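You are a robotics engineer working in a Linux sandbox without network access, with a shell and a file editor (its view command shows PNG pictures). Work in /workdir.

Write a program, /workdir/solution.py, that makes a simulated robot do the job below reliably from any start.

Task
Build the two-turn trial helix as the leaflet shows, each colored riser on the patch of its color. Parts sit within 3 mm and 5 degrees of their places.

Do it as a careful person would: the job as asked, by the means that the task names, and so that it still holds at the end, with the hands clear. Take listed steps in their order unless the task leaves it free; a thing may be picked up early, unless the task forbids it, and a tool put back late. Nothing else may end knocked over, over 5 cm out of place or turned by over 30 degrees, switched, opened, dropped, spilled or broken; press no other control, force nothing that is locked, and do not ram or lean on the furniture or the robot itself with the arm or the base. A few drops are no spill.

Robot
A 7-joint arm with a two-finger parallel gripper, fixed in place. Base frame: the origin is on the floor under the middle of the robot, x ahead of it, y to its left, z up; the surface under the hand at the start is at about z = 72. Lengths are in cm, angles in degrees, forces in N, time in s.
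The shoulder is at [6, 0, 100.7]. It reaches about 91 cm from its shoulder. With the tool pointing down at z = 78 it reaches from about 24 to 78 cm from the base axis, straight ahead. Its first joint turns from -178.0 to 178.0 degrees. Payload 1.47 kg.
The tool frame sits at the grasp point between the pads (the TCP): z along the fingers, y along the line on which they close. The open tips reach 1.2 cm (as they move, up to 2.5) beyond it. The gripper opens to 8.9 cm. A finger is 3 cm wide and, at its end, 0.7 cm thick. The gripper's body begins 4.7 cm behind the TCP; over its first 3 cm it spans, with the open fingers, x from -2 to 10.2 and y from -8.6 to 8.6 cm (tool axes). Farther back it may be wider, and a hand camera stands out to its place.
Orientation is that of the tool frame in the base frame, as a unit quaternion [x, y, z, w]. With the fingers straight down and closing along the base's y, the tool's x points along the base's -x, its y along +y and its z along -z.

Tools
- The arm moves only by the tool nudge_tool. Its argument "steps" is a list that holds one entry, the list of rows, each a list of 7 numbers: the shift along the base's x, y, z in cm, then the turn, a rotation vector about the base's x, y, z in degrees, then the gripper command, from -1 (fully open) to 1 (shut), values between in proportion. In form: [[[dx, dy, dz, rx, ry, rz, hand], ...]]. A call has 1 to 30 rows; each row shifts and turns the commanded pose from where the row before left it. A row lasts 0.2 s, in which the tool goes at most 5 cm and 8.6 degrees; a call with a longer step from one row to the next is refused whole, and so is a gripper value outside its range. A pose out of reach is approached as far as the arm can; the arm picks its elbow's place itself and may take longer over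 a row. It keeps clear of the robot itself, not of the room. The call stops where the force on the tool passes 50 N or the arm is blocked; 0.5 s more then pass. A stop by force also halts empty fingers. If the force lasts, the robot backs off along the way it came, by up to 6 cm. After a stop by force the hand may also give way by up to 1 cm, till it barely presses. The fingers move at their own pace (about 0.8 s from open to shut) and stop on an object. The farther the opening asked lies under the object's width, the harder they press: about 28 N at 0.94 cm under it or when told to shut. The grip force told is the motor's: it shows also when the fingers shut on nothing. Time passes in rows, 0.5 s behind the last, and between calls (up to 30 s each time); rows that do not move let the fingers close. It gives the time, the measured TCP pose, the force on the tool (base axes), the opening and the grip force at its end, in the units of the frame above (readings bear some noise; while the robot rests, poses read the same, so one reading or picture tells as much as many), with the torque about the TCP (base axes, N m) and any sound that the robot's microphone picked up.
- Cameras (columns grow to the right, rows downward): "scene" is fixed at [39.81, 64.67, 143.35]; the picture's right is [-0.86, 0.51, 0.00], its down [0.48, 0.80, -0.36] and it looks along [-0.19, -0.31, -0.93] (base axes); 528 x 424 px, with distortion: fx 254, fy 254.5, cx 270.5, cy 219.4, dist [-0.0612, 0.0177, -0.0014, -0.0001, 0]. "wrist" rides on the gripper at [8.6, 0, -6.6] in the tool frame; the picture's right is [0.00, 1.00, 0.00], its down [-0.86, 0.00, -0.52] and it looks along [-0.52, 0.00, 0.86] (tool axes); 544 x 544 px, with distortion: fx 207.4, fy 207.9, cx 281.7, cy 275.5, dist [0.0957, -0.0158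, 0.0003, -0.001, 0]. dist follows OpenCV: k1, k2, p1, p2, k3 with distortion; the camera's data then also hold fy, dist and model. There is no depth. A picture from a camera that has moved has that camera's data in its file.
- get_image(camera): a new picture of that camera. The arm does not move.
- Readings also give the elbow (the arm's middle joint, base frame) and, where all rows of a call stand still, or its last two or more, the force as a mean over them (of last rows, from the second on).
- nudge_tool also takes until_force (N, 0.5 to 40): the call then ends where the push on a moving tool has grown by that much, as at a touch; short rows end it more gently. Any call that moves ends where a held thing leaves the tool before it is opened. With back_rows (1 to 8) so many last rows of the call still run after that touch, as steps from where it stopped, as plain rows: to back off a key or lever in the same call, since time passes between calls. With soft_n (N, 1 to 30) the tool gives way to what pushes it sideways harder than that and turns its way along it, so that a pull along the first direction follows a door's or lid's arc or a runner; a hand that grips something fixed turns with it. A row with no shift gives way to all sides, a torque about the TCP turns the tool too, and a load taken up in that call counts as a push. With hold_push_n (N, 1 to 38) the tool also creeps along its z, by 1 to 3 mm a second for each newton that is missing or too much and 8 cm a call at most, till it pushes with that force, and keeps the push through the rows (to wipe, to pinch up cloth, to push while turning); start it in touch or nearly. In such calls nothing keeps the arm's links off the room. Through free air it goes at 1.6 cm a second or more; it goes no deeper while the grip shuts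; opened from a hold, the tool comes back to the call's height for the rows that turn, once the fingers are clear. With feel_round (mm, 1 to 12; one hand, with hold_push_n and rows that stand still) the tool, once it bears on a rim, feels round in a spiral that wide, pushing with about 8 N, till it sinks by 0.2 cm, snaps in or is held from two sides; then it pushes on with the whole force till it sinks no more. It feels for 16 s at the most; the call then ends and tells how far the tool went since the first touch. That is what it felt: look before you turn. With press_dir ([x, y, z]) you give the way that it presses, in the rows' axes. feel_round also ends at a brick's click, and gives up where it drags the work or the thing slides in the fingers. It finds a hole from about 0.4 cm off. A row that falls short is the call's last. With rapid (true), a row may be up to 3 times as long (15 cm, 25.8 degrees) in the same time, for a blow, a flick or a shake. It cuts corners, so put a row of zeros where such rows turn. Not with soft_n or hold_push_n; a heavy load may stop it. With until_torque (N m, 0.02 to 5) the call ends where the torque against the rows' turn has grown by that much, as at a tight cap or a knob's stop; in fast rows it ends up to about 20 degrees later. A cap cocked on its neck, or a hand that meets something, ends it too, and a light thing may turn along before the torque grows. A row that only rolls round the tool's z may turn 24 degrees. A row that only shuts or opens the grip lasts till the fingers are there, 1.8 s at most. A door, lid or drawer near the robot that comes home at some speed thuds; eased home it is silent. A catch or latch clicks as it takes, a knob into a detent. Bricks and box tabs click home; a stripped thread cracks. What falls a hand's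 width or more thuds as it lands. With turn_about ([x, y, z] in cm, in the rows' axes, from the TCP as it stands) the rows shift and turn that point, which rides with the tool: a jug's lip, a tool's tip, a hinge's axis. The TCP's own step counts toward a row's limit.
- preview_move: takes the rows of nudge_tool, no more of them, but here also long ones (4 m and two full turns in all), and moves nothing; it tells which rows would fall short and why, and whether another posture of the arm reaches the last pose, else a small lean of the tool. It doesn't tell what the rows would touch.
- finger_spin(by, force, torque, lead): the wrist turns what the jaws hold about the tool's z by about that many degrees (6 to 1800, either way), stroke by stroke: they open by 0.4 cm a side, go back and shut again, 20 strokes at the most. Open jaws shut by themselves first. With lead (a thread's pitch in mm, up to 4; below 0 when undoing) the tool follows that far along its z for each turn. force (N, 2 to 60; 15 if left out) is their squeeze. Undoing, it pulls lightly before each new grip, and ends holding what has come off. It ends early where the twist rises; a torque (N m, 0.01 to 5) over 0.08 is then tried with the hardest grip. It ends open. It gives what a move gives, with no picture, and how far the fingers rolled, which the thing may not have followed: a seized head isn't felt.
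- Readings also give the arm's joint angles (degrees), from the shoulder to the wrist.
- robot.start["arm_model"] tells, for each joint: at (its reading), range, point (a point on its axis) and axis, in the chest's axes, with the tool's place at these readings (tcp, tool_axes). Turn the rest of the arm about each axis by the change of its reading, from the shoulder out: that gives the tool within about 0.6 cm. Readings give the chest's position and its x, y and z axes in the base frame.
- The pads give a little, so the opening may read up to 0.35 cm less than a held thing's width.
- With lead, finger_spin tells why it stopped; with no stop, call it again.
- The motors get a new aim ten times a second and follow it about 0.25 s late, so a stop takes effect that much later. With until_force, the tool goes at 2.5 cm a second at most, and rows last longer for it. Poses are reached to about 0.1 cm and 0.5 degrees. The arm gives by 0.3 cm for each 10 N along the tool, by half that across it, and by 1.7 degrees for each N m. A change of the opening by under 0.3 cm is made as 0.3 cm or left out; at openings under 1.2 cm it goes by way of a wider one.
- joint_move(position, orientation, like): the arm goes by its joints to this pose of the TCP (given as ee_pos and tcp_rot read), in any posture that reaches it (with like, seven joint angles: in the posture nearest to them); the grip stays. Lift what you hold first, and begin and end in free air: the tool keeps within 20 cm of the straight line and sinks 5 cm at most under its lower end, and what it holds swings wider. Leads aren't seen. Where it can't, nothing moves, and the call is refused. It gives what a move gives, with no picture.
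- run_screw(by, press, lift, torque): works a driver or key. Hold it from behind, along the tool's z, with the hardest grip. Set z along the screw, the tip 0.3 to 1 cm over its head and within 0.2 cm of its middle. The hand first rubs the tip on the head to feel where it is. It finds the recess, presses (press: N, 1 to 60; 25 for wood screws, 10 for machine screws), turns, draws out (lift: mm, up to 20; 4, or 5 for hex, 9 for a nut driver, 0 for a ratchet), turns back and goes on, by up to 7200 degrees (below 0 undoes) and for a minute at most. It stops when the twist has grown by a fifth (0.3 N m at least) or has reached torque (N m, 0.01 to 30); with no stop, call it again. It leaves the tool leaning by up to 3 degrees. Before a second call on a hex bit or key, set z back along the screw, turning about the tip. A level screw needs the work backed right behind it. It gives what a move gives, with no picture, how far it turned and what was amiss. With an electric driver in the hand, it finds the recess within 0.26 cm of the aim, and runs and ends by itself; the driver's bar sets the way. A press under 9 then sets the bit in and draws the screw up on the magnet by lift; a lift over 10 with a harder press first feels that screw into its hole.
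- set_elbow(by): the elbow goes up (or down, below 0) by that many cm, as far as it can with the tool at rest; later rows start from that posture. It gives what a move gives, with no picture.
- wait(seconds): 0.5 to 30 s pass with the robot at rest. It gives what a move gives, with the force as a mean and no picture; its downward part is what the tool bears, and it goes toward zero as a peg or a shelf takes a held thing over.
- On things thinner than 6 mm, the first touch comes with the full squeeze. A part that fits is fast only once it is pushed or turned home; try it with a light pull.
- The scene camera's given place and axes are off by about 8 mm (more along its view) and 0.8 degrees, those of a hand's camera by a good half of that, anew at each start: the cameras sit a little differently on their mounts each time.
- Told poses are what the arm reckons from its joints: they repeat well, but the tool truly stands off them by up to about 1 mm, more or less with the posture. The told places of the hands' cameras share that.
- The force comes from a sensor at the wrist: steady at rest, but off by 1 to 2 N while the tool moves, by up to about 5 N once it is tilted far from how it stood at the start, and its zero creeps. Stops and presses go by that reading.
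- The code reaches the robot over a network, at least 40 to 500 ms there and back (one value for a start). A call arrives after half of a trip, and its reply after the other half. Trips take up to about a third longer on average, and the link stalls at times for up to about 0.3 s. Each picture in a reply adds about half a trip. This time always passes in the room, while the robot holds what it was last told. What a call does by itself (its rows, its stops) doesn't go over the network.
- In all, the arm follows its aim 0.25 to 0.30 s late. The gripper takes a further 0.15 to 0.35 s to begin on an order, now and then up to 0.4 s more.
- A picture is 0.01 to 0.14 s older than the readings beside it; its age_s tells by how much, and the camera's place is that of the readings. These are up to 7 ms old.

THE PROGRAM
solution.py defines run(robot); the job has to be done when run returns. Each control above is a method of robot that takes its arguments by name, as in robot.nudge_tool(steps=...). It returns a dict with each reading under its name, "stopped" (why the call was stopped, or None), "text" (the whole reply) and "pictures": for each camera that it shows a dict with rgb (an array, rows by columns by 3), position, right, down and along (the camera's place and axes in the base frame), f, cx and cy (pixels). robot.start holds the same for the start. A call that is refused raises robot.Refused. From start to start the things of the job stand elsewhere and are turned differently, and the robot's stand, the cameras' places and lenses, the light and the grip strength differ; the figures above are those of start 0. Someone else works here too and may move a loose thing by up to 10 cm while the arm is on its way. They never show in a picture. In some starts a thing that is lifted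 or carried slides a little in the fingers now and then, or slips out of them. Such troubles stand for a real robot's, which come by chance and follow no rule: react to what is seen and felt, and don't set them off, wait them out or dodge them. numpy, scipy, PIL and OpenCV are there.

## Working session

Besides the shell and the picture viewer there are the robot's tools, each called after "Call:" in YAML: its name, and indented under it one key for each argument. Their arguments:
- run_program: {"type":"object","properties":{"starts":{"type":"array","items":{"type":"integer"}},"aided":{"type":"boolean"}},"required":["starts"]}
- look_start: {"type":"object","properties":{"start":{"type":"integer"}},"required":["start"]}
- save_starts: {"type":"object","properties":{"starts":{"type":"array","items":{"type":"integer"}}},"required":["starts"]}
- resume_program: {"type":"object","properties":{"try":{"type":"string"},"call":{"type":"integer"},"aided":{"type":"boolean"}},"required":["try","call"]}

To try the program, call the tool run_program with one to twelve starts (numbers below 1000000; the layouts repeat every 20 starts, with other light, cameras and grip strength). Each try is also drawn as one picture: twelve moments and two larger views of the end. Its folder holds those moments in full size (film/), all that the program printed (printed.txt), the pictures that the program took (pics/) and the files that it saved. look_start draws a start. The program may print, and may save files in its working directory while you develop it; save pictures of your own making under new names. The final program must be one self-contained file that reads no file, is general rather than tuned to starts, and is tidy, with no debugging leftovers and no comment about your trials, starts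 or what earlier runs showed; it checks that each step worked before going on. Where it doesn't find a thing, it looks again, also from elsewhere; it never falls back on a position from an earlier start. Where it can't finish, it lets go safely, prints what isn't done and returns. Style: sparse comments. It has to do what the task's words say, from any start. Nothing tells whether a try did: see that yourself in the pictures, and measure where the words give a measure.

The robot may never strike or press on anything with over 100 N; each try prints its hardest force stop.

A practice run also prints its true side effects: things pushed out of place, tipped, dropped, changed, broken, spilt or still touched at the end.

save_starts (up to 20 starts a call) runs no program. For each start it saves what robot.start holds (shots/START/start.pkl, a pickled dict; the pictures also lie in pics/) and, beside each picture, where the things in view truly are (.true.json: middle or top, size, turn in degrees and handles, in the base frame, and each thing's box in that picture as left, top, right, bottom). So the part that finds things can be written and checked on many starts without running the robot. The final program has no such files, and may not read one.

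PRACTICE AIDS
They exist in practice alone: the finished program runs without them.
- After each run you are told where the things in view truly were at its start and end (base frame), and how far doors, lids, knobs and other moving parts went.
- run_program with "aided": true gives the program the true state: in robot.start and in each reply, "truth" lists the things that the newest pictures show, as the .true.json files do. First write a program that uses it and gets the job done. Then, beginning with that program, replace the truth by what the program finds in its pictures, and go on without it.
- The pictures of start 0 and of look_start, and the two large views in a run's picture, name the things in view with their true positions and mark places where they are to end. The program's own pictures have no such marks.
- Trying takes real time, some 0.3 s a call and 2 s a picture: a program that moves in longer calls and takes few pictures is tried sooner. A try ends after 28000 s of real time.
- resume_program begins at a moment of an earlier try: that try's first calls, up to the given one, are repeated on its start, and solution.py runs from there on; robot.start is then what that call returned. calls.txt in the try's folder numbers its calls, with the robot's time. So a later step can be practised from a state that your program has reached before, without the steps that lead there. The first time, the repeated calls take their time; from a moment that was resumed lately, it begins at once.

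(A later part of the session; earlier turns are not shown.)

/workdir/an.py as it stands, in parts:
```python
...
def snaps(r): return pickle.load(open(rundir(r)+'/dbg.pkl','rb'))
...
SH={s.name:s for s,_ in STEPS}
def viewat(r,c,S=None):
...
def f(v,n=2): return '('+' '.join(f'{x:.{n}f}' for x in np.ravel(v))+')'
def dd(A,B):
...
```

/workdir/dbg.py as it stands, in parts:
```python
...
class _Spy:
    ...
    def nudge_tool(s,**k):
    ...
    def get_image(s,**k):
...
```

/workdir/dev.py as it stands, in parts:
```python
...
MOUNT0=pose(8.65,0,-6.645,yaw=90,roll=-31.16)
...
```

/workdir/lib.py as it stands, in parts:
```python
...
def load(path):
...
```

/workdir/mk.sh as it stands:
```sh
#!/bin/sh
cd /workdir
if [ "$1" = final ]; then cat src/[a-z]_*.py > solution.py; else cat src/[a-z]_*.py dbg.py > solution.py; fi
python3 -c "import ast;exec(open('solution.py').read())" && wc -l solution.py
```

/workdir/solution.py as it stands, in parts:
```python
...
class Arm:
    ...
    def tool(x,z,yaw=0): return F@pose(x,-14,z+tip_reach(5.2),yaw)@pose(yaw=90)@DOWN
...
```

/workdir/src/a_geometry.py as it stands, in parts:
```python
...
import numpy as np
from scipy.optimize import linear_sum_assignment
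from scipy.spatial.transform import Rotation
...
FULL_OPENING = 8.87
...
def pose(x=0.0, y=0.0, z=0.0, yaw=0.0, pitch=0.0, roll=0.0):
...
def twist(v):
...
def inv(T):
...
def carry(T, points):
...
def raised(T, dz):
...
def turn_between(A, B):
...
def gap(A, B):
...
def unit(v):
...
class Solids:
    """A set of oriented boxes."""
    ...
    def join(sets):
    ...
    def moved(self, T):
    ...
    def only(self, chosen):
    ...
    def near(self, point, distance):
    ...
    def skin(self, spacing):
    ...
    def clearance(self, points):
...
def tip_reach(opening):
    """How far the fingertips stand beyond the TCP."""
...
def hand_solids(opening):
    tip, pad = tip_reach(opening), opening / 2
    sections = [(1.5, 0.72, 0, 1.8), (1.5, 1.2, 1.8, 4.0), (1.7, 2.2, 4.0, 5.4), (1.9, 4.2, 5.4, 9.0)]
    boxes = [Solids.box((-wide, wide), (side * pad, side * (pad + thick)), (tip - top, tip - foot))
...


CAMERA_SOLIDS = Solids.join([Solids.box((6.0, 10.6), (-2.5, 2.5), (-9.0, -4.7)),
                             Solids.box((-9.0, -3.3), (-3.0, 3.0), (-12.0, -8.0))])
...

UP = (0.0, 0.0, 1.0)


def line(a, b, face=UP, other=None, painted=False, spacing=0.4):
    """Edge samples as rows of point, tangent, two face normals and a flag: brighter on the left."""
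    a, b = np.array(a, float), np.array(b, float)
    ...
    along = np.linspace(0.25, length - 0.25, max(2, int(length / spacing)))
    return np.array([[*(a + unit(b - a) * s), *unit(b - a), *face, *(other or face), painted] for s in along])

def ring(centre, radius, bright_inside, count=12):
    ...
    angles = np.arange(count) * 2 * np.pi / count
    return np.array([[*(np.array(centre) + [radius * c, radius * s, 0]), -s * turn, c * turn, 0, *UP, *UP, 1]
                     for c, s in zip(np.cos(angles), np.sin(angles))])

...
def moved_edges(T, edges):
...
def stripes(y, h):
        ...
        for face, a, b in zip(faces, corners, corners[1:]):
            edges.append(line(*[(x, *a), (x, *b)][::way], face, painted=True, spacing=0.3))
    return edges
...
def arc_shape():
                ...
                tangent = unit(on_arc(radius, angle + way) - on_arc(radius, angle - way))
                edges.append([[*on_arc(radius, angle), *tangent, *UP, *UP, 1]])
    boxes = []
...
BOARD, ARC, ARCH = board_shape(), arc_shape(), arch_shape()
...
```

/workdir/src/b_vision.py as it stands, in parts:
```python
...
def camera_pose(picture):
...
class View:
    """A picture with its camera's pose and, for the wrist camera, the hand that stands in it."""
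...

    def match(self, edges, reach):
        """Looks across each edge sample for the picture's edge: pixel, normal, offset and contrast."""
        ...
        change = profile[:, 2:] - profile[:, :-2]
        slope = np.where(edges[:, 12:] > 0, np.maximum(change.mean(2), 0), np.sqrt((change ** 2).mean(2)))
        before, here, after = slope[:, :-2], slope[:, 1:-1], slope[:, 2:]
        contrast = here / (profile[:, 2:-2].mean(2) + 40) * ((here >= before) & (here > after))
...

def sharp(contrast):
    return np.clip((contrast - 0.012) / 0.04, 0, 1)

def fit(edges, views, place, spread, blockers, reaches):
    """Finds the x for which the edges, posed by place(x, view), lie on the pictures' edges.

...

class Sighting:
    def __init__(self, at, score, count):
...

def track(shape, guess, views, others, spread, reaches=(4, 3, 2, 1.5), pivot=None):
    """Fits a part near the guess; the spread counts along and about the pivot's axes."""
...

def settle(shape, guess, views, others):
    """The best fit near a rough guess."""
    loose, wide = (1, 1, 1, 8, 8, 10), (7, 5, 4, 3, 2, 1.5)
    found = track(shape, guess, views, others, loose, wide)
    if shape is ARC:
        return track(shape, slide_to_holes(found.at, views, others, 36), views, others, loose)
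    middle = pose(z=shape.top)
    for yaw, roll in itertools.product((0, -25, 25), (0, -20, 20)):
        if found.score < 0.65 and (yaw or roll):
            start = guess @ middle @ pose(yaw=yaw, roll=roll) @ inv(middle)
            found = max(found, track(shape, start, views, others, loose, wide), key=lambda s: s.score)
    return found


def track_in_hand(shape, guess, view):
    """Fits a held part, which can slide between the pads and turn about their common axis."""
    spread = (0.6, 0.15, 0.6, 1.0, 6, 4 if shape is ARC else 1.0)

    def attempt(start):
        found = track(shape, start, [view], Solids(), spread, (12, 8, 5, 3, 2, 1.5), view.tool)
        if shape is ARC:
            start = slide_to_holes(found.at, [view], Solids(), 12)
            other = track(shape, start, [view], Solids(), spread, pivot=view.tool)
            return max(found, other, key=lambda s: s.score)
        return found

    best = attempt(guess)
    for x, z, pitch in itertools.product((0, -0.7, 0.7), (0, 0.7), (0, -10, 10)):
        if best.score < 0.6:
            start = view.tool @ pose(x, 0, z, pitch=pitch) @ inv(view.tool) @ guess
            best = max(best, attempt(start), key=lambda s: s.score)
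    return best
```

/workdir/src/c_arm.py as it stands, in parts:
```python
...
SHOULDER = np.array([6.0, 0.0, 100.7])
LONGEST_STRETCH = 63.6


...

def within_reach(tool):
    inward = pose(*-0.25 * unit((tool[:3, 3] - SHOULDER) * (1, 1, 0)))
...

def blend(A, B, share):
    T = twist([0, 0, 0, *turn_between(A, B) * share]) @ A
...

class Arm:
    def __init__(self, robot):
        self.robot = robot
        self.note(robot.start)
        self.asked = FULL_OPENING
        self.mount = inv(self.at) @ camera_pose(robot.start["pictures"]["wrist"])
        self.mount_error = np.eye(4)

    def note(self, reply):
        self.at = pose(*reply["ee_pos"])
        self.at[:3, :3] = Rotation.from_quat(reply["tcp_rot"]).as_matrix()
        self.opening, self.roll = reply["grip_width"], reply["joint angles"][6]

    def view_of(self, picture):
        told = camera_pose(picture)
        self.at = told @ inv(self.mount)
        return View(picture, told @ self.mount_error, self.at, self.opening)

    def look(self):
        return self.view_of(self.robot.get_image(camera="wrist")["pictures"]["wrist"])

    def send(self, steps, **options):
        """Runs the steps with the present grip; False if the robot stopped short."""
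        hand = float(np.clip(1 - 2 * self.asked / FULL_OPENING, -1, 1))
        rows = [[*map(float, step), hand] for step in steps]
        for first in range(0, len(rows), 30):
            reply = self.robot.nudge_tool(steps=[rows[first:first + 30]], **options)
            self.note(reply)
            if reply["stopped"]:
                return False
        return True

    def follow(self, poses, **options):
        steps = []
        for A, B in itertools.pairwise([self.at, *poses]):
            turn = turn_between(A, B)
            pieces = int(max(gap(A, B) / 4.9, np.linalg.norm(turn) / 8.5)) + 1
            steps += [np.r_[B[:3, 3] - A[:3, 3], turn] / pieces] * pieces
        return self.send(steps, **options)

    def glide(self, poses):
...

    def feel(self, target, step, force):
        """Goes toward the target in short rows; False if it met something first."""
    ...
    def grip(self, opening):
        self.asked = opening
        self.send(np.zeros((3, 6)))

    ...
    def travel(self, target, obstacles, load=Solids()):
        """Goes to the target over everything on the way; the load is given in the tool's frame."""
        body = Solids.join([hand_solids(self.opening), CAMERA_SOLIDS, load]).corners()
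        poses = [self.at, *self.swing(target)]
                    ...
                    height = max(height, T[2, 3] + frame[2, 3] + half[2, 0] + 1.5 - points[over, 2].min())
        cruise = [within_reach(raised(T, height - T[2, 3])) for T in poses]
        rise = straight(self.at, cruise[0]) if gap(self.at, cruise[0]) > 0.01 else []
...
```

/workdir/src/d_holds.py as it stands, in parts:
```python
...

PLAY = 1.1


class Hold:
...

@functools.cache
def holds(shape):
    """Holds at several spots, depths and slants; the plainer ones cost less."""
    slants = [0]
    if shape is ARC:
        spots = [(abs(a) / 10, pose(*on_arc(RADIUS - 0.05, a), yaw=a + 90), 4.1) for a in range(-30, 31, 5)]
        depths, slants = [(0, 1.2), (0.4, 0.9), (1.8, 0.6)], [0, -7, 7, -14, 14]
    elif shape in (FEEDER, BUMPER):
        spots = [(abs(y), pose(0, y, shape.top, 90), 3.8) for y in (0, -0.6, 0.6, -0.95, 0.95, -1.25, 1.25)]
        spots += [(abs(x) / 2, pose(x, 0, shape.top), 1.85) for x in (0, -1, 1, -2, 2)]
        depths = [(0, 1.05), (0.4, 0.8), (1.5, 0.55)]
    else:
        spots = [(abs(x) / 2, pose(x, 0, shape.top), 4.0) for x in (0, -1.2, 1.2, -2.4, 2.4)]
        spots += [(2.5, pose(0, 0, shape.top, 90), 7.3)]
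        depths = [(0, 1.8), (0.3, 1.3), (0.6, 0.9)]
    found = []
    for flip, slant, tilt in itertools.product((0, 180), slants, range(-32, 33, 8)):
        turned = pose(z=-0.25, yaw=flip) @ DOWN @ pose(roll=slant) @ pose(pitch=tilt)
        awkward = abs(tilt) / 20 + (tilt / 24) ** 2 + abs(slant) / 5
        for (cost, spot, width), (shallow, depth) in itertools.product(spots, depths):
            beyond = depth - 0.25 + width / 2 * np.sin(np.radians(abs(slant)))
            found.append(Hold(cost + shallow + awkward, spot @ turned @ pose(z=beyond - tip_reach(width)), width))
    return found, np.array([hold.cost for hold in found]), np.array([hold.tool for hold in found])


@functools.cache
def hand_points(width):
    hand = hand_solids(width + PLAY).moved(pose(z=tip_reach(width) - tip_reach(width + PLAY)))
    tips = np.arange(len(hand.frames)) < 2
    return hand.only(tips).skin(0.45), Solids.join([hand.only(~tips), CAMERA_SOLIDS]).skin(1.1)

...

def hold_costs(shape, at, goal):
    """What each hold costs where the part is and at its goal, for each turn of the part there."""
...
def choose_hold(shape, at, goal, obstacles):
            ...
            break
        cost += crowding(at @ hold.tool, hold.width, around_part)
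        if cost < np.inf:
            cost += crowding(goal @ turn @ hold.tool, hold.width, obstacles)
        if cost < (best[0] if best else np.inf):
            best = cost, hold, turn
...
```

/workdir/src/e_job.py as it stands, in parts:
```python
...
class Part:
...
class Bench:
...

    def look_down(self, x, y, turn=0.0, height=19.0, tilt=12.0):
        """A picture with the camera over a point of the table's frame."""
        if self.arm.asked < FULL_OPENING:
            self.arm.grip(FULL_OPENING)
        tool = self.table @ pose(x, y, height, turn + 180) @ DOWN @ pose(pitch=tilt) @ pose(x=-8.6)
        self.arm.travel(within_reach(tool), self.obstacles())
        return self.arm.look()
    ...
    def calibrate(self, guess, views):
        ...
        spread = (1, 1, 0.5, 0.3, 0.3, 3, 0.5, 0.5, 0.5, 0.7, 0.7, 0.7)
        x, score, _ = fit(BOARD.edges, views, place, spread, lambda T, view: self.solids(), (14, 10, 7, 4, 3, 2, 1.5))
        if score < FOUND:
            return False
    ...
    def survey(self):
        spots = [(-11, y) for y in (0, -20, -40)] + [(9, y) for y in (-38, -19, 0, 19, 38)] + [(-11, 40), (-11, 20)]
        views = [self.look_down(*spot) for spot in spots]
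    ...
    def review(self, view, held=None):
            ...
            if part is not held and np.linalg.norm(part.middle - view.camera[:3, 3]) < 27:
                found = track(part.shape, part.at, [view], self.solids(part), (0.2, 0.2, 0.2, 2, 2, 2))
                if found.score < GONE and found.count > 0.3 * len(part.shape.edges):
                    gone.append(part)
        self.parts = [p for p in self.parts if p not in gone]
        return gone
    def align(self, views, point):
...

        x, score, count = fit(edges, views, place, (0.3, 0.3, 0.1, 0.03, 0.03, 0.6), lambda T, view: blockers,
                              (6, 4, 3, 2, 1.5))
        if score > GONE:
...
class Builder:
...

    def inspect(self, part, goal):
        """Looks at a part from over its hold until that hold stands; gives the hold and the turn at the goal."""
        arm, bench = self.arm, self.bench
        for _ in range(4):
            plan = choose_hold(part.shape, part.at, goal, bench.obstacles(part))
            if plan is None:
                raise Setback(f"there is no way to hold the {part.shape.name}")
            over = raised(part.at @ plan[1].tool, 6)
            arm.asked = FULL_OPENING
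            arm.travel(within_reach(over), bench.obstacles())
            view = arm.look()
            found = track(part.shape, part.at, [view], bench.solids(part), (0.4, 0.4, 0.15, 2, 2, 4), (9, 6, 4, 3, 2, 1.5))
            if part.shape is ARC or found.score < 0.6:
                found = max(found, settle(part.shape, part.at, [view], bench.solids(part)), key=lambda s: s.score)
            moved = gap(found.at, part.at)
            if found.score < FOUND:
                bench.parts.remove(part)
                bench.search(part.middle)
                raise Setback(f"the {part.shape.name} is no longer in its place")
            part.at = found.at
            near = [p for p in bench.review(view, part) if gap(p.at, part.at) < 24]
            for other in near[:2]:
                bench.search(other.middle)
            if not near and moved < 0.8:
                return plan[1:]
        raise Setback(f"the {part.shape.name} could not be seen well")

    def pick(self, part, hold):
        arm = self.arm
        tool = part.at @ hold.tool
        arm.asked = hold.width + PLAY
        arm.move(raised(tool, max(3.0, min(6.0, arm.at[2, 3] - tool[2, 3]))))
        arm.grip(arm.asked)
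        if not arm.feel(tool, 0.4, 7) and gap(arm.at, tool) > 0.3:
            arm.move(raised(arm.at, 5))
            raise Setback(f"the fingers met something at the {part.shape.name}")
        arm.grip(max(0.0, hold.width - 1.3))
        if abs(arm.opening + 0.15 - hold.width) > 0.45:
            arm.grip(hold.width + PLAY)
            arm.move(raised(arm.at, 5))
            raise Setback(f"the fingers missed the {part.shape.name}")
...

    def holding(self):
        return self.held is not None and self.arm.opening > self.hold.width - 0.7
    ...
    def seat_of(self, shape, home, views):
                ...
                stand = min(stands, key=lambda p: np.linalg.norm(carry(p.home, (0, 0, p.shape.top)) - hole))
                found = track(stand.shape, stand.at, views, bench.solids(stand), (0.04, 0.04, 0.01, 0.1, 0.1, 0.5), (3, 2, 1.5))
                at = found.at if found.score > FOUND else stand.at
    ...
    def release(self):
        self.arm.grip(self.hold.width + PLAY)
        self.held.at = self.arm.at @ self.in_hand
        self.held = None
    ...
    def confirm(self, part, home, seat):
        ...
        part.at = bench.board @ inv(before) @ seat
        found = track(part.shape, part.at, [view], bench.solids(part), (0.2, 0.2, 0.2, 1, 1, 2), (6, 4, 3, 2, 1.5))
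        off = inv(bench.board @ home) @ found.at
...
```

```bash
cd /workdir
python3 - <<'EOF'
s=open('src/a_geometry.py').read()
s=s.replace("sections = [(1.5, 0.72, 0, 1.8), (1.5, 1.2, 1.8, 4.0), (1.7, 2.2, 4.0, 5.4), (1.9, 4.2, 5.4, 9.0)]",
            "sections = [(1.5, 0.72, 0, 0.7), (1.5, 1.5, 0.7, 4.0), (1.7, 2.6, 4.0, 5.2), (1.9, 4.2, 5.2, 9.0)]")
s=s.replace('''UP = (0.0, 0.0, 1.0)
''','''UP = (0.0, 0.0, 1.0)
PLAIN, BRIGHT_LEFT, WOOD_LEFT = range(3)
''')
s=s.replace('''def line(a, b, face=UP, other=None, painted=False, spacing=0.4):
    """Edge samples as rows of point, tangent, two face normals and a flag: brighter on the left."""''','''def line(a, b, face=UP, other=None, kind=PLAIN, spacing=0.4):
    """Edge samples as rows of point, tangent, two face normals and the edge's kind."""''').replace("*(other or face), painted]","*(other or face), kind]")
s=s.replace("0, *UP, *UP, 1]\n                     for c, s","0, *UP, *UP,\n                      BRIGHT_LEFT] for c, s").replace("*tangent, *UP, *UP, 1]])","*tangent, *UP, *UP, WOOD_LEFT]])").replace("painted=True","kind=BRIGHT_LEFT")
open('src/a_geometry.py','w').write(s)
s=open('src/b_vision.py').read()
s=s.replace('''        slope = np.where(edges[:, 12:] > 0, np.maximum(change.mean(2), 0), np.sqrt((change ** 2).mean(2)))
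''','''        signed = np.where((edges[:, 12:] == WOOD_LEFT) & (reach > 3), change[..., 0] - change[..., 2], change.mean(2))
        slope = np.where(edges[:, 12:] == PLAIN, np.sqrt((change ** 2).mean(2)), np.maximum(signed, 0))
''')
open('src/b_vision.py','w').write(s)
EOF
cat > t_basin.py <<'EOF'
from an import *
rng=np.random.default_rng(0)
r=sys.argv[1]; S=snaps(r)
for c in map(int,sys.argv[2:]):
    v,s=viewat(r,c,S)
    held=[p for p in s['parts'] if p[3]]
    if held:
        shape=SH[held[0][0]]; f_=lambda g:track_in_hand(shape,g,v); T=f_(v.tool@s['in_hand'])
        pert=lambda:v.tool@twist(rng.uniform(-1,1,6)*(0.8,.1,.6,1,8,1))@inv(v.tool)@T.at
        fs=[f_]
    else:
        k,T0,_,_=min(s['parts'],key=lambda p:gap(p[1],raised(v.tool,-9))); shape=SH[k]
        others=Solids.join([SH[a].solids.moved(b) for a,b,_,_ in s['parts'] if b is not T0])
        T=settle(shape,T0,[v],others)
        pert=lambda:T.at@twist(rng.uniform(-1,1,6)*(.6,.6,.2,2,2,4))
        fs=[lambda g:track(shape,g,[v],others,(0.4, 0.4, 0.15, 2, 2, 4), (9, 6, 4, 3, 2, 1.5)),lambda g:settle(shape,g,[v],others)]
    out=[]
    for f_ in fs:
        R=[f_(pert()) for i in range(20)]
        e=np.array([np.abs(carry(x.at,shape.holes)-carry(T.at,shape.holes)).max() for x in R]); sc=np.array([x.score for x in R])
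        out.append(f'ok {(e<.08).sum()} med {np.median(e):.3f} badscore {sc[e>.15].max() if (e>.15).any() else 0:.2f}')
    print(c,shape.name,'held' if held else '',f'{T.score:.2f}',out)
EOF
python3 t_basin.py 006 32 39 57 74 99 121 129 139 147 154 169 176
```

```text
32 red riser  0.94 ['ok 6 med 0.332 badscore 0.65', 'ok 6 med 0.374 badscore 0.69']
39 red riser held 0.90 ['ok 20 med 0.014 badscore 0.00']
57 yellow riser held 0.94 ['ok 20 med 0.013 badscore 0.00']
74 green riser held 0.96 ['ok 20 med 0.008 badscore 0.00']
99 blue riser held 0.91 ['ok 20 med 0.006 badscore 0.00']
121 roadbed arc  0.91 ['ok 10 med 0.132 badscore 0.68', 'ok 11 med 0.017 badscore 0.65']
129 roadbed arc held 0.88 ['ok 18 med 0.005 badscore 0.60']
139 roadbed arc  0.55 ['ok 0 med 0.397 badscore 0.60', 'ok 2 med 0.691 badscore 0.89']
147 roadbed arc  0.90 ['ok 9 med 0.270 badscore 0.78', 'ok 12 med 0.005 badscore 0.68']
154 roadbed arc held 0.87 ['ok 19 med 0.003 badscore 0.62']
169 roadbed arc  0.90 ['ok 10 med 0.089 badscore 0.77', 'ok 7 med 1.054 badscore 0.75']
176 roadbed arc held 0.86 ['ok 19 med 0.004 badscore 0.58']
```

```bash
cd /workdir && python3 - <<'EOF'
s=open('src/b_vision.py').read()
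i=s.index('    def match('); j=s.index('def sharp(')
s=s[:i]+'''    def profile(self, edges, reach):
        """Looks across each edge sample in half pixels: its pixel, its normal and the contrast on the way."""
        pixels = self.project(edges[:, :3])
        along = unit(self.project(edges[:, :3] + 0.01 * edges[:, 3:6]) - pixels)
        normal = np.c_[along[:, 1], -along[:, 0]]
        steps = np.arange(-reach - 1, reach + 1.01, 0.5)
        colours = 0
        for side in (-1, 0, 1):
            at = ((pixels + side * along)[:, None] + steps[:, None] * normal[:, None]).astype(np.float32)
            colours = colours + cv2.remap(self.rgb, at, None, cv2.INTER_CUBIC, borderMode=cv2.BORDER_REPLICATE) / 3
        change = colours[:, 2:] - colours[:, :-2]
        signed = np.where((edges[:, 12:] == WOOD_LEFT) & (reach > 3), change[..., 0] - change[..., 2], change.mean(2))
        slope = np.where(edges[:, 12:] == PLAIN, np.sqrt((change ** 2).mean(2)), np.maximum(signed, 0))
        return pixels, normal, slope, colours[:, 2:-2].mean(2) + 40

    def match(self, edges, reach):
        """The picture's edge nearest to each edge sample: pixel, normal, offset and contrast."""
        pixels, normal, slope, light = self.profile(edges, reach)
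        steps = np.arange(-reach, reach + 0.01, 0.5)
        before, here, after = slope[:, :-2], slope[:, 1:-1], slope[:, 2:]
        contrast = here / light * ((here >= before) & (here > after))
        appeal = contrast / (contrast + 0.05) * np.exp(-0.7 * (steps / reach) ** 2)
        best = np.arange(len(edges)), appeal.argmax(1)
        bend = np.minimum(before[best] - 2 * here[best] + after[best], -1e-6)
        offset = steps[best[1]] + 0.25 * np.clip((before[best] - after[best]) / bend, -1, 1)
        return pixels + offset[:, None] * normal, normal, offset, contrast[best]


'''+s[j:]
i=s.index('def fit('); j=s.index('class Sighting')
s=s[:i]+'''def scan(profiles, slopes, spread):
    """Tries many small moves at once and gives the one that puts most edge samples on edges."""
    contrast = np.concatenate([slope[:, 1:-1] / light for _, _, slope, light in profiles]).astype(np.float32)
    rows = np.random.default_rng(0).permutation(len(contrast))[:260]
    appeal, slopes = (contrast / (contrast + 0.06))[rows], slopes[rows]
    rng, moves, last = np.random.default_rng(0), np.zeros((1, len(spread))), appeal.shape[1] - 1
    for scatter, blur in ((1.1, 3.5), (0.4, 2.5), (0.18, 1.8), (0.08, 1.2)):
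        moves = np.vstack([moves, moves[np.arange(1200) % len(moves)] + rng.normal(size=(1200, len(spread))) * spread * scatter])
        columns = np.clip(2 * moves @ slopes.T + last / 2 + 0.5, 0, last).astype(int)
        worth = gaussian_filter1d(appeal, blur)[np.arange(len(rows)), columns].mean(1)
        moves = moves[np.argsort(0.002 * ((moves / spread) ** 2).sum(1) - worth)[:40]]
    return moves[0]


def fit(edges, views, place, spread, blockers, span):
    """Finds the x for which the edges, posed by place(x, view), lie on the pictures' edges.

    It searches `span` pixels wide. Gives x, the share of the visible edge samples that the pictures
    bear out, and their number.
    """
    spread = np.array(spread, float)
    x = np.zeros(len(spread))

    def sighted():
        chosen = [(v, edges[v.visible(moved_edges(place(x, v), edges), blockers(place(x, v), v))]) for v in views]
        return [(v, e) for v, e in chosen if len(e)]

    def across(method, reach):
        return [method(v, moved_edges(place(x, v), e), reach) for v, e in seen]

    def linearised(marks):
        def residuals(at):
            return np.concatenate([((v.project(carry(place(at, v), e[:, :3])) - m[0]) * m[1]).sum(1)
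                                   for (v, e), m in zip(seen, marks)])

        start = residuals(x)
        return start, np.stack([(residuals(x + step) - start) / 0.01 for step in np.eye(len(x)) * 0.01], 1)

    seen = sighted()
    if seen and span:
        profiles = across(View.profile, span)
        x = scan(profiles, linearised(profiles)[1], spread)
        seen = sighted()
    if not seen:
        return x, 0.0, 0
    for reach in (4, 3, 2, 1.5):
        matches = across(View.match, reach)
        start, slopes = linearised(matches)
        trust, step = sharp(np.concatenate([m[3] for m in matches])), np.zeros(len(x))
        for scale in (0.6, 0.35, 0.2, 0.2):
            weights = trust / (1 + ((start + slopes @ step) / (scale * reach)) ** 2) ** 2
            step = -np.linalg.solve((slopes.T * weights) @ slopes + np.diag(spread ** -2),
                                    (slopes.T * weights) @ start + x / spread ** 2)
        x = x + step
    support = np.concatenate([sharp(m[3]) * np.exp(-(m[2] / 0.7) ** 2) for m in across(View.match, 2)])
    return x, support.mean(), len(support)


'''+s[j:]
s=s.replace("spread, reaches=(4, 3, 2, 1.5), pivot=None)","spread, span=0, pivot=None)").replace("spread, blockers, reaches)\n    return Sighting","spread, blockers, span)\n    return Sighting")
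i=s.index('def settle(')
s=s[:i]+'''def settle(shape, guess, views, others):
    """The best fit near a rough guess."""
    def best(*sightings):
        return max(sightings, key=lambda s: s.score)

    middle = pose(z=shape.top)
    spread = (0.5, 0.5, 0.3, 1.5, 2, 3) if shape is ARC else (0.5, 0.5, 0.3, 4, 4, 6)
    found = track(shape, guess, views, others, spread, 24, guess @ middle)
    if shape is ARC:
        slid = slide_to_holes(found.at, views, others, 36)
        return best(found, track(shape, slid, views, others, np.multiply(spread, 0.5), 10))
    for yaw, roll in itertools.product((0, -25, 25), (0, -18, 18)):
        if found.score < 0.7 and (yaw or roll):
            start = guess @ middle @ pose(yaw=yaw, roll=roll)
            found = best(found, track(shape, start @ inv(middle), views, others, spread, 24, start))
    return best(found, track(shape, found.at, views, others, spread, 10, found.at @ middle))


def track_in_hand(shape, guess, view):
    """Fits a held part, which can slide between the pads and turn about their common axis."""
    spread = (0.4, 0.1, 0.3, 1.0, 4, 2 if shape is ARC else 1.0)

    def attempt(start):
        return track(shape, start, [view], Solids(), spread, 30, view.tool)

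    found = attempt(guess)
    if shape is ARC:
        found = max(found, attempt(slide_to_holes(found.at, [view], Solids(), 12)), key=lambda s: s.score)
    for x, z, pitch in itertools.product((0, -0.9, 0.9), (0, 0.6), (0, -12, 12)):
        if found.score < 0.7:
            start = view.tool @ pose(x, 0, z, pitch=pitch) @ inv(view.tool) @ guess
            found = max(found, attempt(start), key=lambda s: s.score)
    return found
'''
open('src/b_vision.py','w').write(s)
s=open('t_basin.py').read()
s=s.replace("lambda g:track(shape,g,[v],others,(0.4, 0.4, 0.15, 2, 2, 4), (9, 6, 4, 3, 2, 1.5)),","")
s=s.replace("R=[f_(pert()) for i in range(20)]","t0=time.time(); R=[f_(pert()) for i in range(20)]").replace("out.append(f'ok","out.append(f'{(time.time()-t0)/20:.2f}s ok")
open('t_basin.py','w').write(s)
EOF
sed -i 's/^from scipy.optimize import/from scipy.ndimage import gaussian_filter1d\nfrom scipy.optimize import/' src/a_geometry.py
export OMP_NUM_THREADS=1 OPENBLAS_NUM_THREADS=1; python3 t_basin.py 006 32 39 57 74 99 121 129 139 147 154 169 176
```

```text
32 red riser  0.94 ['0.05s ok 20 med 0.003 badscore 0.00']
39 red riser held 0.90 ['0.02s ok 20 med 0.022 badscore 0.00']
57 yellow riser held 0.94 ['0.02s ok 20 med 0.017 badscore 0.00']
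74 green riser held 0.96 ['0.02s ok 20 med 0.010 badscore 0.00']
99 blue riser held 0.91 ['0.03s ok 20 med 0.009 badscore 0.00']
121 roadbed arc  0.91 ['0.18s ok 20 med 0.013 badscore 0.00']
129 roadbed arc held 0.88 ['0.11s ok 20 med 0.002 badscore 0.00']
139 roadbed arc  0.89 ['0.15s ok 20 med 0.013 badscore 0.00']
147 roadbed arc  0.90 ['0.15s ok 20 med 0.021 badscore 0.00']
154 roadbed arc held 0.87 ['0.08s ok 20 med 0.008 badscore 0.00']
169 roadbed arc  0.90 ['0.13s ok 20 med 0.011 badscore 0.00']
176 roadbed arc held 0.85 ['0.10s ok 20 med 0.005 badscore 0.00']
```

```bash
cd /workdir && python3 -c "
from an import *
for n in range(0,20,2):
    L=survey(n); A=[];y=[];R=[]
    for p in L:
        r=Rotation.from_quat(p['tcp_rot']).as_matrix(); A.append(np.hstack([r,np.eye(3)[:,:2]])); y.append(np.array(p['position'])-p['ee_pos']); R.append(r.T@camera_pose(p)[:3,:3])
    A=np.vstack(A); y=np.concatenate(y); x=np.linalg.lstsq(A,y,rcond=None)[0]
    s=pickle.load(open(f'shots/{n}/start.pkl','rb')); T=pose(*s['ee_pos']); T[:3,:3]=Rotation.from_quat(s['tcp_rot']).as_matrix()
    print(n,f(x,3),'res',(A@x-y).std().round(3),f(Rotation.from_matrix(R).mean().as_euler('xyz',degrees=True)),'start',dd(MOUNT0,inv(T)@camera_pose(s['pictures']['wrist'])))
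print({k:v for k,v in s['pictures']['wrist'].items() if k!='rgb'})
"
```

```text
0 (8.701 -0.033 -6.639 -0.026 0.037) res 0.035 (-31.07 -0.07 89.98) start (0.06 0.02 -0.01)(0.0 0.1 0.0)
2 (8.637 -0.004 -6.656 0.044 -0.031) res 0.041 (-31.07 0.09 89.91) start (-0.05 0.05 0.01)(-0.1 0.1 -0.1)
4 (8.620 -0.017 -6.641 -0.003 -0.052) res 0.032 (-31.18 0.02 90.02) start (-0.04 0.01 0.00)(0.1 -0.1 -0.1)
6 (8.647 -0.003 -6.643 0.057 -0.041) res 0.03 (-31.11 -0.07 89.94) start (-0.01 0.08 0.06)(0.0 0.0 0.0)
8 (8.672 0.008 -6.621 -0.028 -0.053) res 0.045 (-31.20 0.02 90.07) start (-0.07 -0.05 -0.01)(0.1 -0.1 0.0)
10 (8.628 -0.010 -6.654 0.027 0.080) res 0.035 (-31.16 -0.02 89.92) start (0.06 0.07 0.02)(0.1 0.0 -0.0)
12 (8.664 -0.026 -6.639 -0.078 -0.017) res 0.036 (-31.08 -0.09 89.92) start (-0.03 -0.06 -0.02)(0.0 0.1 -0.0)
14 (8.664 -0.017 -6.631 -0.071 -0.010) res 0.032 (-31.03 -0.03 89.94) start (0.03 -0.03 -0.02)(-0.1 0.1 0.1)
16 (8.647 -0.040 -6.654 0.084 0.001) res 0.03 (-31.11 -0.02 89.96) start (0.07 0.07 0.00)(0.0 0.1 -0.1)
18 (8.648 -0.011 -6.645 -0.094 0.022) res 0.033 (-31.16 -0.04 89.99) start (0.01 -0.07 -0.04)(0.0 0.0 -0.0)
{'position': array([ 30.11,   9.88, 113.21]), 'right': array([1.2e-03, 1.0e+00, 3.0e-04]), 'down': array([ 0.8557, -0.0012,  0.5174]), 'along': array([ 5.174e-01, -4.000e-04, -8.557e-01]), 'f': 207.4, 'cx': 281.7, 'cy': 275.5, 'fy': 207.9, 'dist': array([ 0.0957, -0.0158,  0.0003, -0.001 ,  0.    ]), 'model': 'radial', 'age_s': 0.098}
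```

```bash
cd /workdir && python3 - <<'EOF'
s=open('src/c_arm.py').read()
s=s.replace('''LONGEST_STRETCH = 63.6
''','''LONGEST_STRETCH, LEAST_DISTANCE = 63.6, 21.0
CAMERA_MOUNT = pose(8.65, 0, -6.645, yaw=90, roll=-31.15)
''')
i=s.index('def within_reach'); j=s.index('def blend')
s=s[:i]+'''def distance_out(tool):
    return np.linalg.norm(to_wrist(tool)[..., :2], axis=-1)


def within_reach(tool, least=LEAST_DISTANCE):
    outward = unit(to_wrist(tool) * (1, 1, 0))
    tool = pose(*outward * max(0.0, least - distance_out(tool))) @ tool
    while stretch(tool) > LONGEST_STRETCH + 0.3 and distance_out(tool) > least:
        tool = pose(*-0.2 * outward) @ tool
    return tool


def close(A, B, distance, angle):
    return gap(A, B) < distance and np.linalg.norm(turn_between(A, B)) < angle


'''+s[j:]
i=s.index('class Arm:'); j=s.index('    def feel(')
s=s[:i]+'''class Arm:
    """Moves the tool. `at` is its pose as the last picture told it, with the moves since then added."""

    def __init__(self, robot):
        self.robot, self.asked = robot, FULL_OPENING
        self.bias, self.mount_error = np.eye(4), np.eye(4)
        self.note(robot.start)
        mount = inv(self.at) @ camera_pose(robot.start["pictures"]["wrist"])
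        self.mount = CAMERA_MOUNT if close(mount, CAMERA_MOUNT, 0.25, 0.6) else mount

    def note(self, reply):
        self.reading = pose(*reply["ee_pos"])
        self.reading[:3, :3] = Rotation.from_quat(reply["tcp_rot"]).as_matrix()
        self.at = self.bias @ self.reading
        self.opening, self.roll, self.elbow = reply["grip_width"], reply["joint angles"][6], reply["elbow"]

    def view_of(self, picture):
        told = camera_pose(picture)
        self.at = told @ inv(self.mount)
        self.bias = pose(*(self.at - self.reading)[:3, 3])
        return View(picture, told @ self.mount_error, self.at, self.opening)

    def look(self):
        return self.view_of(self.robot.get_image(camera="wrist")["pictures"]["wrist"])

    def follow(self, poses, **options):
        """Runs through the poses with the present grip; False if the robot stopped or fell short."""
        hand, rows = float(np.clip(1 - 2 * self.asked / FULL_OPENING, -1, 1)), []
        for A, B in itertools.pairwise([self.at, *poses]):
            turn = turn_between(A, B)
            pieces = int(max(gap(A, B) / 4.9, np.linalg.norm(turn) / 8.5)) + 1
            rows += [[*map(float, np.r_[B[:3, 3] - A[:3, 3], turn] / pieces), hand]] * pieces
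        for first in range(0, len(rows), 30):
            reply = self.robot.nudge_tool(steps=[rows[first:first + 30]], **options)
            self.note(reply)
            if reply["stopped"] or "out of reach" in reply["text"]:
                return False
        if close(self.at, poses[-1], 0.4, 1.5):
            self.at = poses[-1]
        return True

    def glide(self, poses):
        if not self.follow(poses) and not close(self.at, poses[-1], 0.4, 1.5):
            raise Setback("the arm did not get to its aim")

    def move(self, target):
        self.glide(straight(self.at, target))

    def lift_elbow(self):
        """The elbow drifts sideways as the tool travels, which takes the joints toward their ends."""
        if abs(np.cross(unit(to_wrist(self.at) * (1, 1, 0)), self.elbow - SHOULDER)[2]) > 7:
            self.note(self.robot.set_elbow(by=30))

'''+s[j:]
s=s.replace("        self.send(np.zeros((3, 6)))","        self.follow([self.at] * 2)")
s=s.replace('''        body = Solids.join([hand_solids(self.opening)''','''        self.lift_elbow()
        body = Solids.join([hand_solids(self.opening)''')
s=s.replace("cruise = [within_reach(raised(T, height - T[2, 3])) for T in poses]","least = min(30.0, distance_out(self.at), distance_out(target))\n        cruise = [within_reach(raised(T, height - T[2, 3]), least) for T in poses]")
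open('src/c_arm.py','w').write(s)

s=open('src/d_holds.py').read()
s=s.replace('''PLAY = 1.1

''','''PLAYS = [(0, 1.1), (0.2, 0.56)]

''')
i=s.index('@functools.cache\ndef hand_points'); j=s.index('def hold_costs')
s=s[:i]+'''@functools.cache
def hand_points(width, play):
    hand = hand_solids(width + play).moved(pose(z=tip_reach(width) - tip_reach(width + play)))
    tips = np.arange(len(hand.frames)) < 4
    return hand.only(tips).skin(0.55), Solids.join([hand.only(~tips), CAMERA_SOLIDS]).skin(1.1)


def strain(tools):
    """The cost of tool poses for the arm, infinite out of reach."""
    reach, roll = np.maximum(stretch(tools), stretch(raised(tools, 4))), np.abs(wrist_roll(tools))
    cost = np.maximum(0, reach - 62) * 0.7 + np.maximum(0, roll - 150) * 0.08 + roll * 0.001
    cost += np.maximum(0, LEAST_DISTANCE + 5 - distance_out(tools)) * 0.2
    return np.where((reach > LONGEST_STRETCH) | (distance_out(tools) < LEAST_DISTANCE), np.inf, cost)


def crowding(tool, width, obstacles):
    """The cost of the room that the opened hand has there, infinite with none, and the opening for it."""
    obstacles, choices = obstacles.near(tool[:3, 3], 13), []
    for cost, play in PLAYS:
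        tips, body = (carry(tool, points) for points in hand_points(width, play))
        room = obstacles.near(tips.mean(0), 6).clearance(tips)
        if room > 0.08:
            room = min(room, obstacles.clearance(body) - 0.1)
        choices.append((np.inf if room <= 0.08 else cost + 30 * max(0.0, 0.45 - room) ** 2, width + play))
        if room > 0.4:
            break
    return min(choices)


'''+s[j:]
s=s.replace("hold.width, around_part)","hold.width, around_part)[0]").replace("hold.width, obstacles)\n        if cost <","hold.width, obstacles)[0]\n        if cost <")
open('src/d_holds.py','w').write(s)

s=open('src/e_job.py').read()
s=s.replace("def look_down(self, x, y, turn=0.0, height=19.0, tilt=12.0):","def look_down(self, x, y, turn=0.0, height=19.0, tilt=8.0):")
s=s.replace('''        if self.arm.asked < FULL_OPENING:
            self.arm.grip(FULL_OPENING)
        tool =''','''        self.arm.asked = FULL_OPENING
        tool =''')
s=s.replace("self.arm.travel(within_reach(tool), self.obstacles())","self.arm.travel(within_reach(tool, 30), self.obstacles())")
s=s.replace("spots = [(-11, y) for y in (0, -20, -40)] + [(9, y) for y in (-38, -19, 0, 19, 38)] + [(-11, 40), (-11, 20)]","spots = [(-9, y) for y in (0, -20, -40)] + [(11, y) for y in (-38, -19, 0, 19, 38)] + [(-9, 40), (-9, 20)]")
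s=s.replace('''        x, score, _ = fit(BOARD.edges, views, place, spread, lambda T, view: self.solids(), (14, 10, 7, 4, 3, 2, 1.5))
        if score < FOUND:''','''        x, score, _ = fit(BOARD.edges, views, place, spread, lambda T, view: self.solids(), 0, (14, 10, 7))
        if score < FOUND:''')
s=s.replace("(0.3, 0.3, 0.1, 0.03, 0.03, 0.6), lambda T, view: blockers,\n                              (6, 4, 3, 2, 1.5))","(0.2, 0.2, 0.1, 0.03, 0.03, 0.5), lambda T, view: blockers, 12)")
s=s.replace('''                found = track(part.shape, part.at, [view], self.solids(part), (0.2, 0.2, 0.2, 2, 2, 2))
                if found.score < GONE and found.count > 0.3 * len(part.shape.edges):
                    gone.append(part)
''','''                found = track(part.shape, part.at, [view], self.solids(part), (0.15, 0.15, 0.05, 0.7, 0.7, 1.5), 8)
                if found.count > 0.3 * len(part.shape.edges):
                    if found.score < GONE:
                        gone.append(part)
                    elif found.score > 0.7 and np.linalg.norm(part.middle - view.camera[:3, 3]) < 21:
                        part.at = found.at
''')
i=s.index('    def inspect('); j=s.index('    def holding(')
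s=s[:i]+'''    def inspect(self, part, goal):
        """Looks at a part from over its hold until that hold stands; gives the hold and the turn at the goal."""
        arm, bench = self.arm, self.bench
        view = None
        for _ in range(5):
            plan = choose_hold(part.shape, part.at, goal, bench.obstacles(part))
            if plan is None:
                raise Setback(f"there is no way to hold the {part.shape.name}")
            over = within_reach(raised(part.at @ plan[1].tool, 6))
            if view and close(over, arm.at, 3.5, 25):
                return plan[1:]
            arm.asked = FULL_OPENING
            arm.travel(over, bench.obstacles())
            view = arm.look()
            found = settle(part.shape, part.at, [view], bench.solids(part))
            if found.score < FOUND:
                bench.parts.remove(part)
                bench.search(part.middle)
                raise Setback(f"the {part.shape.name} is no longer in its place")
            part.at = found.at
            for other in [p for p in bench.review(view, part) if gap(p.at, part.at) < 24][:2]:
                bench.search(other.middle)
        raise Setback(f"the {part.shape.name} could not be seen well")

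    def pick(self, part, hold):
        arm = self.arm
        tool = part.at @ hold.tool
        arm.asked = opening = crowding(tool, hold.width, self.bench.obstacles())[1]
        arm.move(within_reach(raised(tool, 5)))
        arm.move(raised(tool, 3))
        if not arm.feel(tool, 0.3, 4):
            if gap(arm.at, tool) > 0.55:
                arm.move(raised(arm.at, 5))
                raise Setback(f"the fingers met something at the {part.shape.name}")
            arm.move(raised(arm.at, 0.15))
        arm.grip(max(0.0, hold.width - 1.3))
        if abs(arm.opening + 0.1 - hold.width) > 0.45:
            arm.grip(opening)
            arm.move(raised(arm.at, 5))
            raise Setback(f"the fingers missed the {part.shape.name}")
        self.held, self.hold, self.in_hand = part, hold, inv(arm.at) @ part.at
        arm.move(raised(arm.at, 2.5))

'''+s[j:]
s=s.replace("(0.04, 0.04, 0.01, 0.1, 0.1, 0.5), (3, 2, 1.5))","(0.04, 0.04, 0.01, 0.1, 0.1, 0.5))")
s=s.replace("        self.arm.grip(self.hold.width + PLAY)\n","        self.arm.grip(crowding(self.arm.at, self.hold.width, self.bench.obstacles(self.held))[1])\n")
s=s.replace("(0.2, 0.2, 0.2, 1, 1, 2), (6, 4, 3, 2, 1.5))","(0.2, 0.2, 0.2, 1, 1, 2), 12)")
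open('src/e_job.py','w').write(s)
s=open('src/b_vision.py').read()
s=s.replace("def fit(edges, views, place, spread, blockers, span):","def fit(edges, views, place, spread, blockers, span, reaches=()):").replace("for reach in (4, 3, 2, 1.5):","for reach in (*reaches, 4, 3, 2, 1.5):")
open('src/b_vision.py','w').write(s)
EOF
export OMP_NUM_THREADS=1 OPENBLAS_NUM_THREADS=1; python3 t_plan.py 0 3 > /tmp/a.txt & python3 t_plan.py 17 7 > /tmp/b.txt; wait; cat /tmp/a.txt /tmp/b.txt; ./mk.sh
```

```text
0 45 [] 8 11 28 re0.7 ye0.7 gr0.3 bl0.1 ro1.9 ro2.1 ro0.1 fe2.3 ar0.1 ro2.1 ar0.1 ar0.1 ar0.1 ro2.1 ro0.1 ro3.9 ar0.1 ro0.1 tr1.4
3 45 [] 8 12 43 re0.7 ye0.7 gr0.4 bl0.0 ro2.1 ro0.1 ro2.2 fe1.9 ar0.1 ro2.8 ar0.1 ar0.1 ar0.1 ro2.1 ro0.1 ro2.7 ar4.1 ro5.1 tr3.2
17 38 [] 8 18 26 re1.4 ye0.7 gr0.4 bl0.0 ro1.8 ro1.9 ro2.0 fe2.9 ar0.1 ro3.2 ar0.1 ar0.1 ar0.1 ro4.8 ro2.2 ro0.2 ar0.1 ro3.5 tr1.4
7 43 [] 8 26 36 re0.8 ye0.6 gr0.4 bl0.1 ro1.9 ro2.1 ro3.3 fe1.4 ar0.1 ro4.3 ar0.1 ar0.1 ar0.1 ro2.3 ro0.1 ro2.3 ar0.1 ro2.6 tr1.3
1295 solution.py
```

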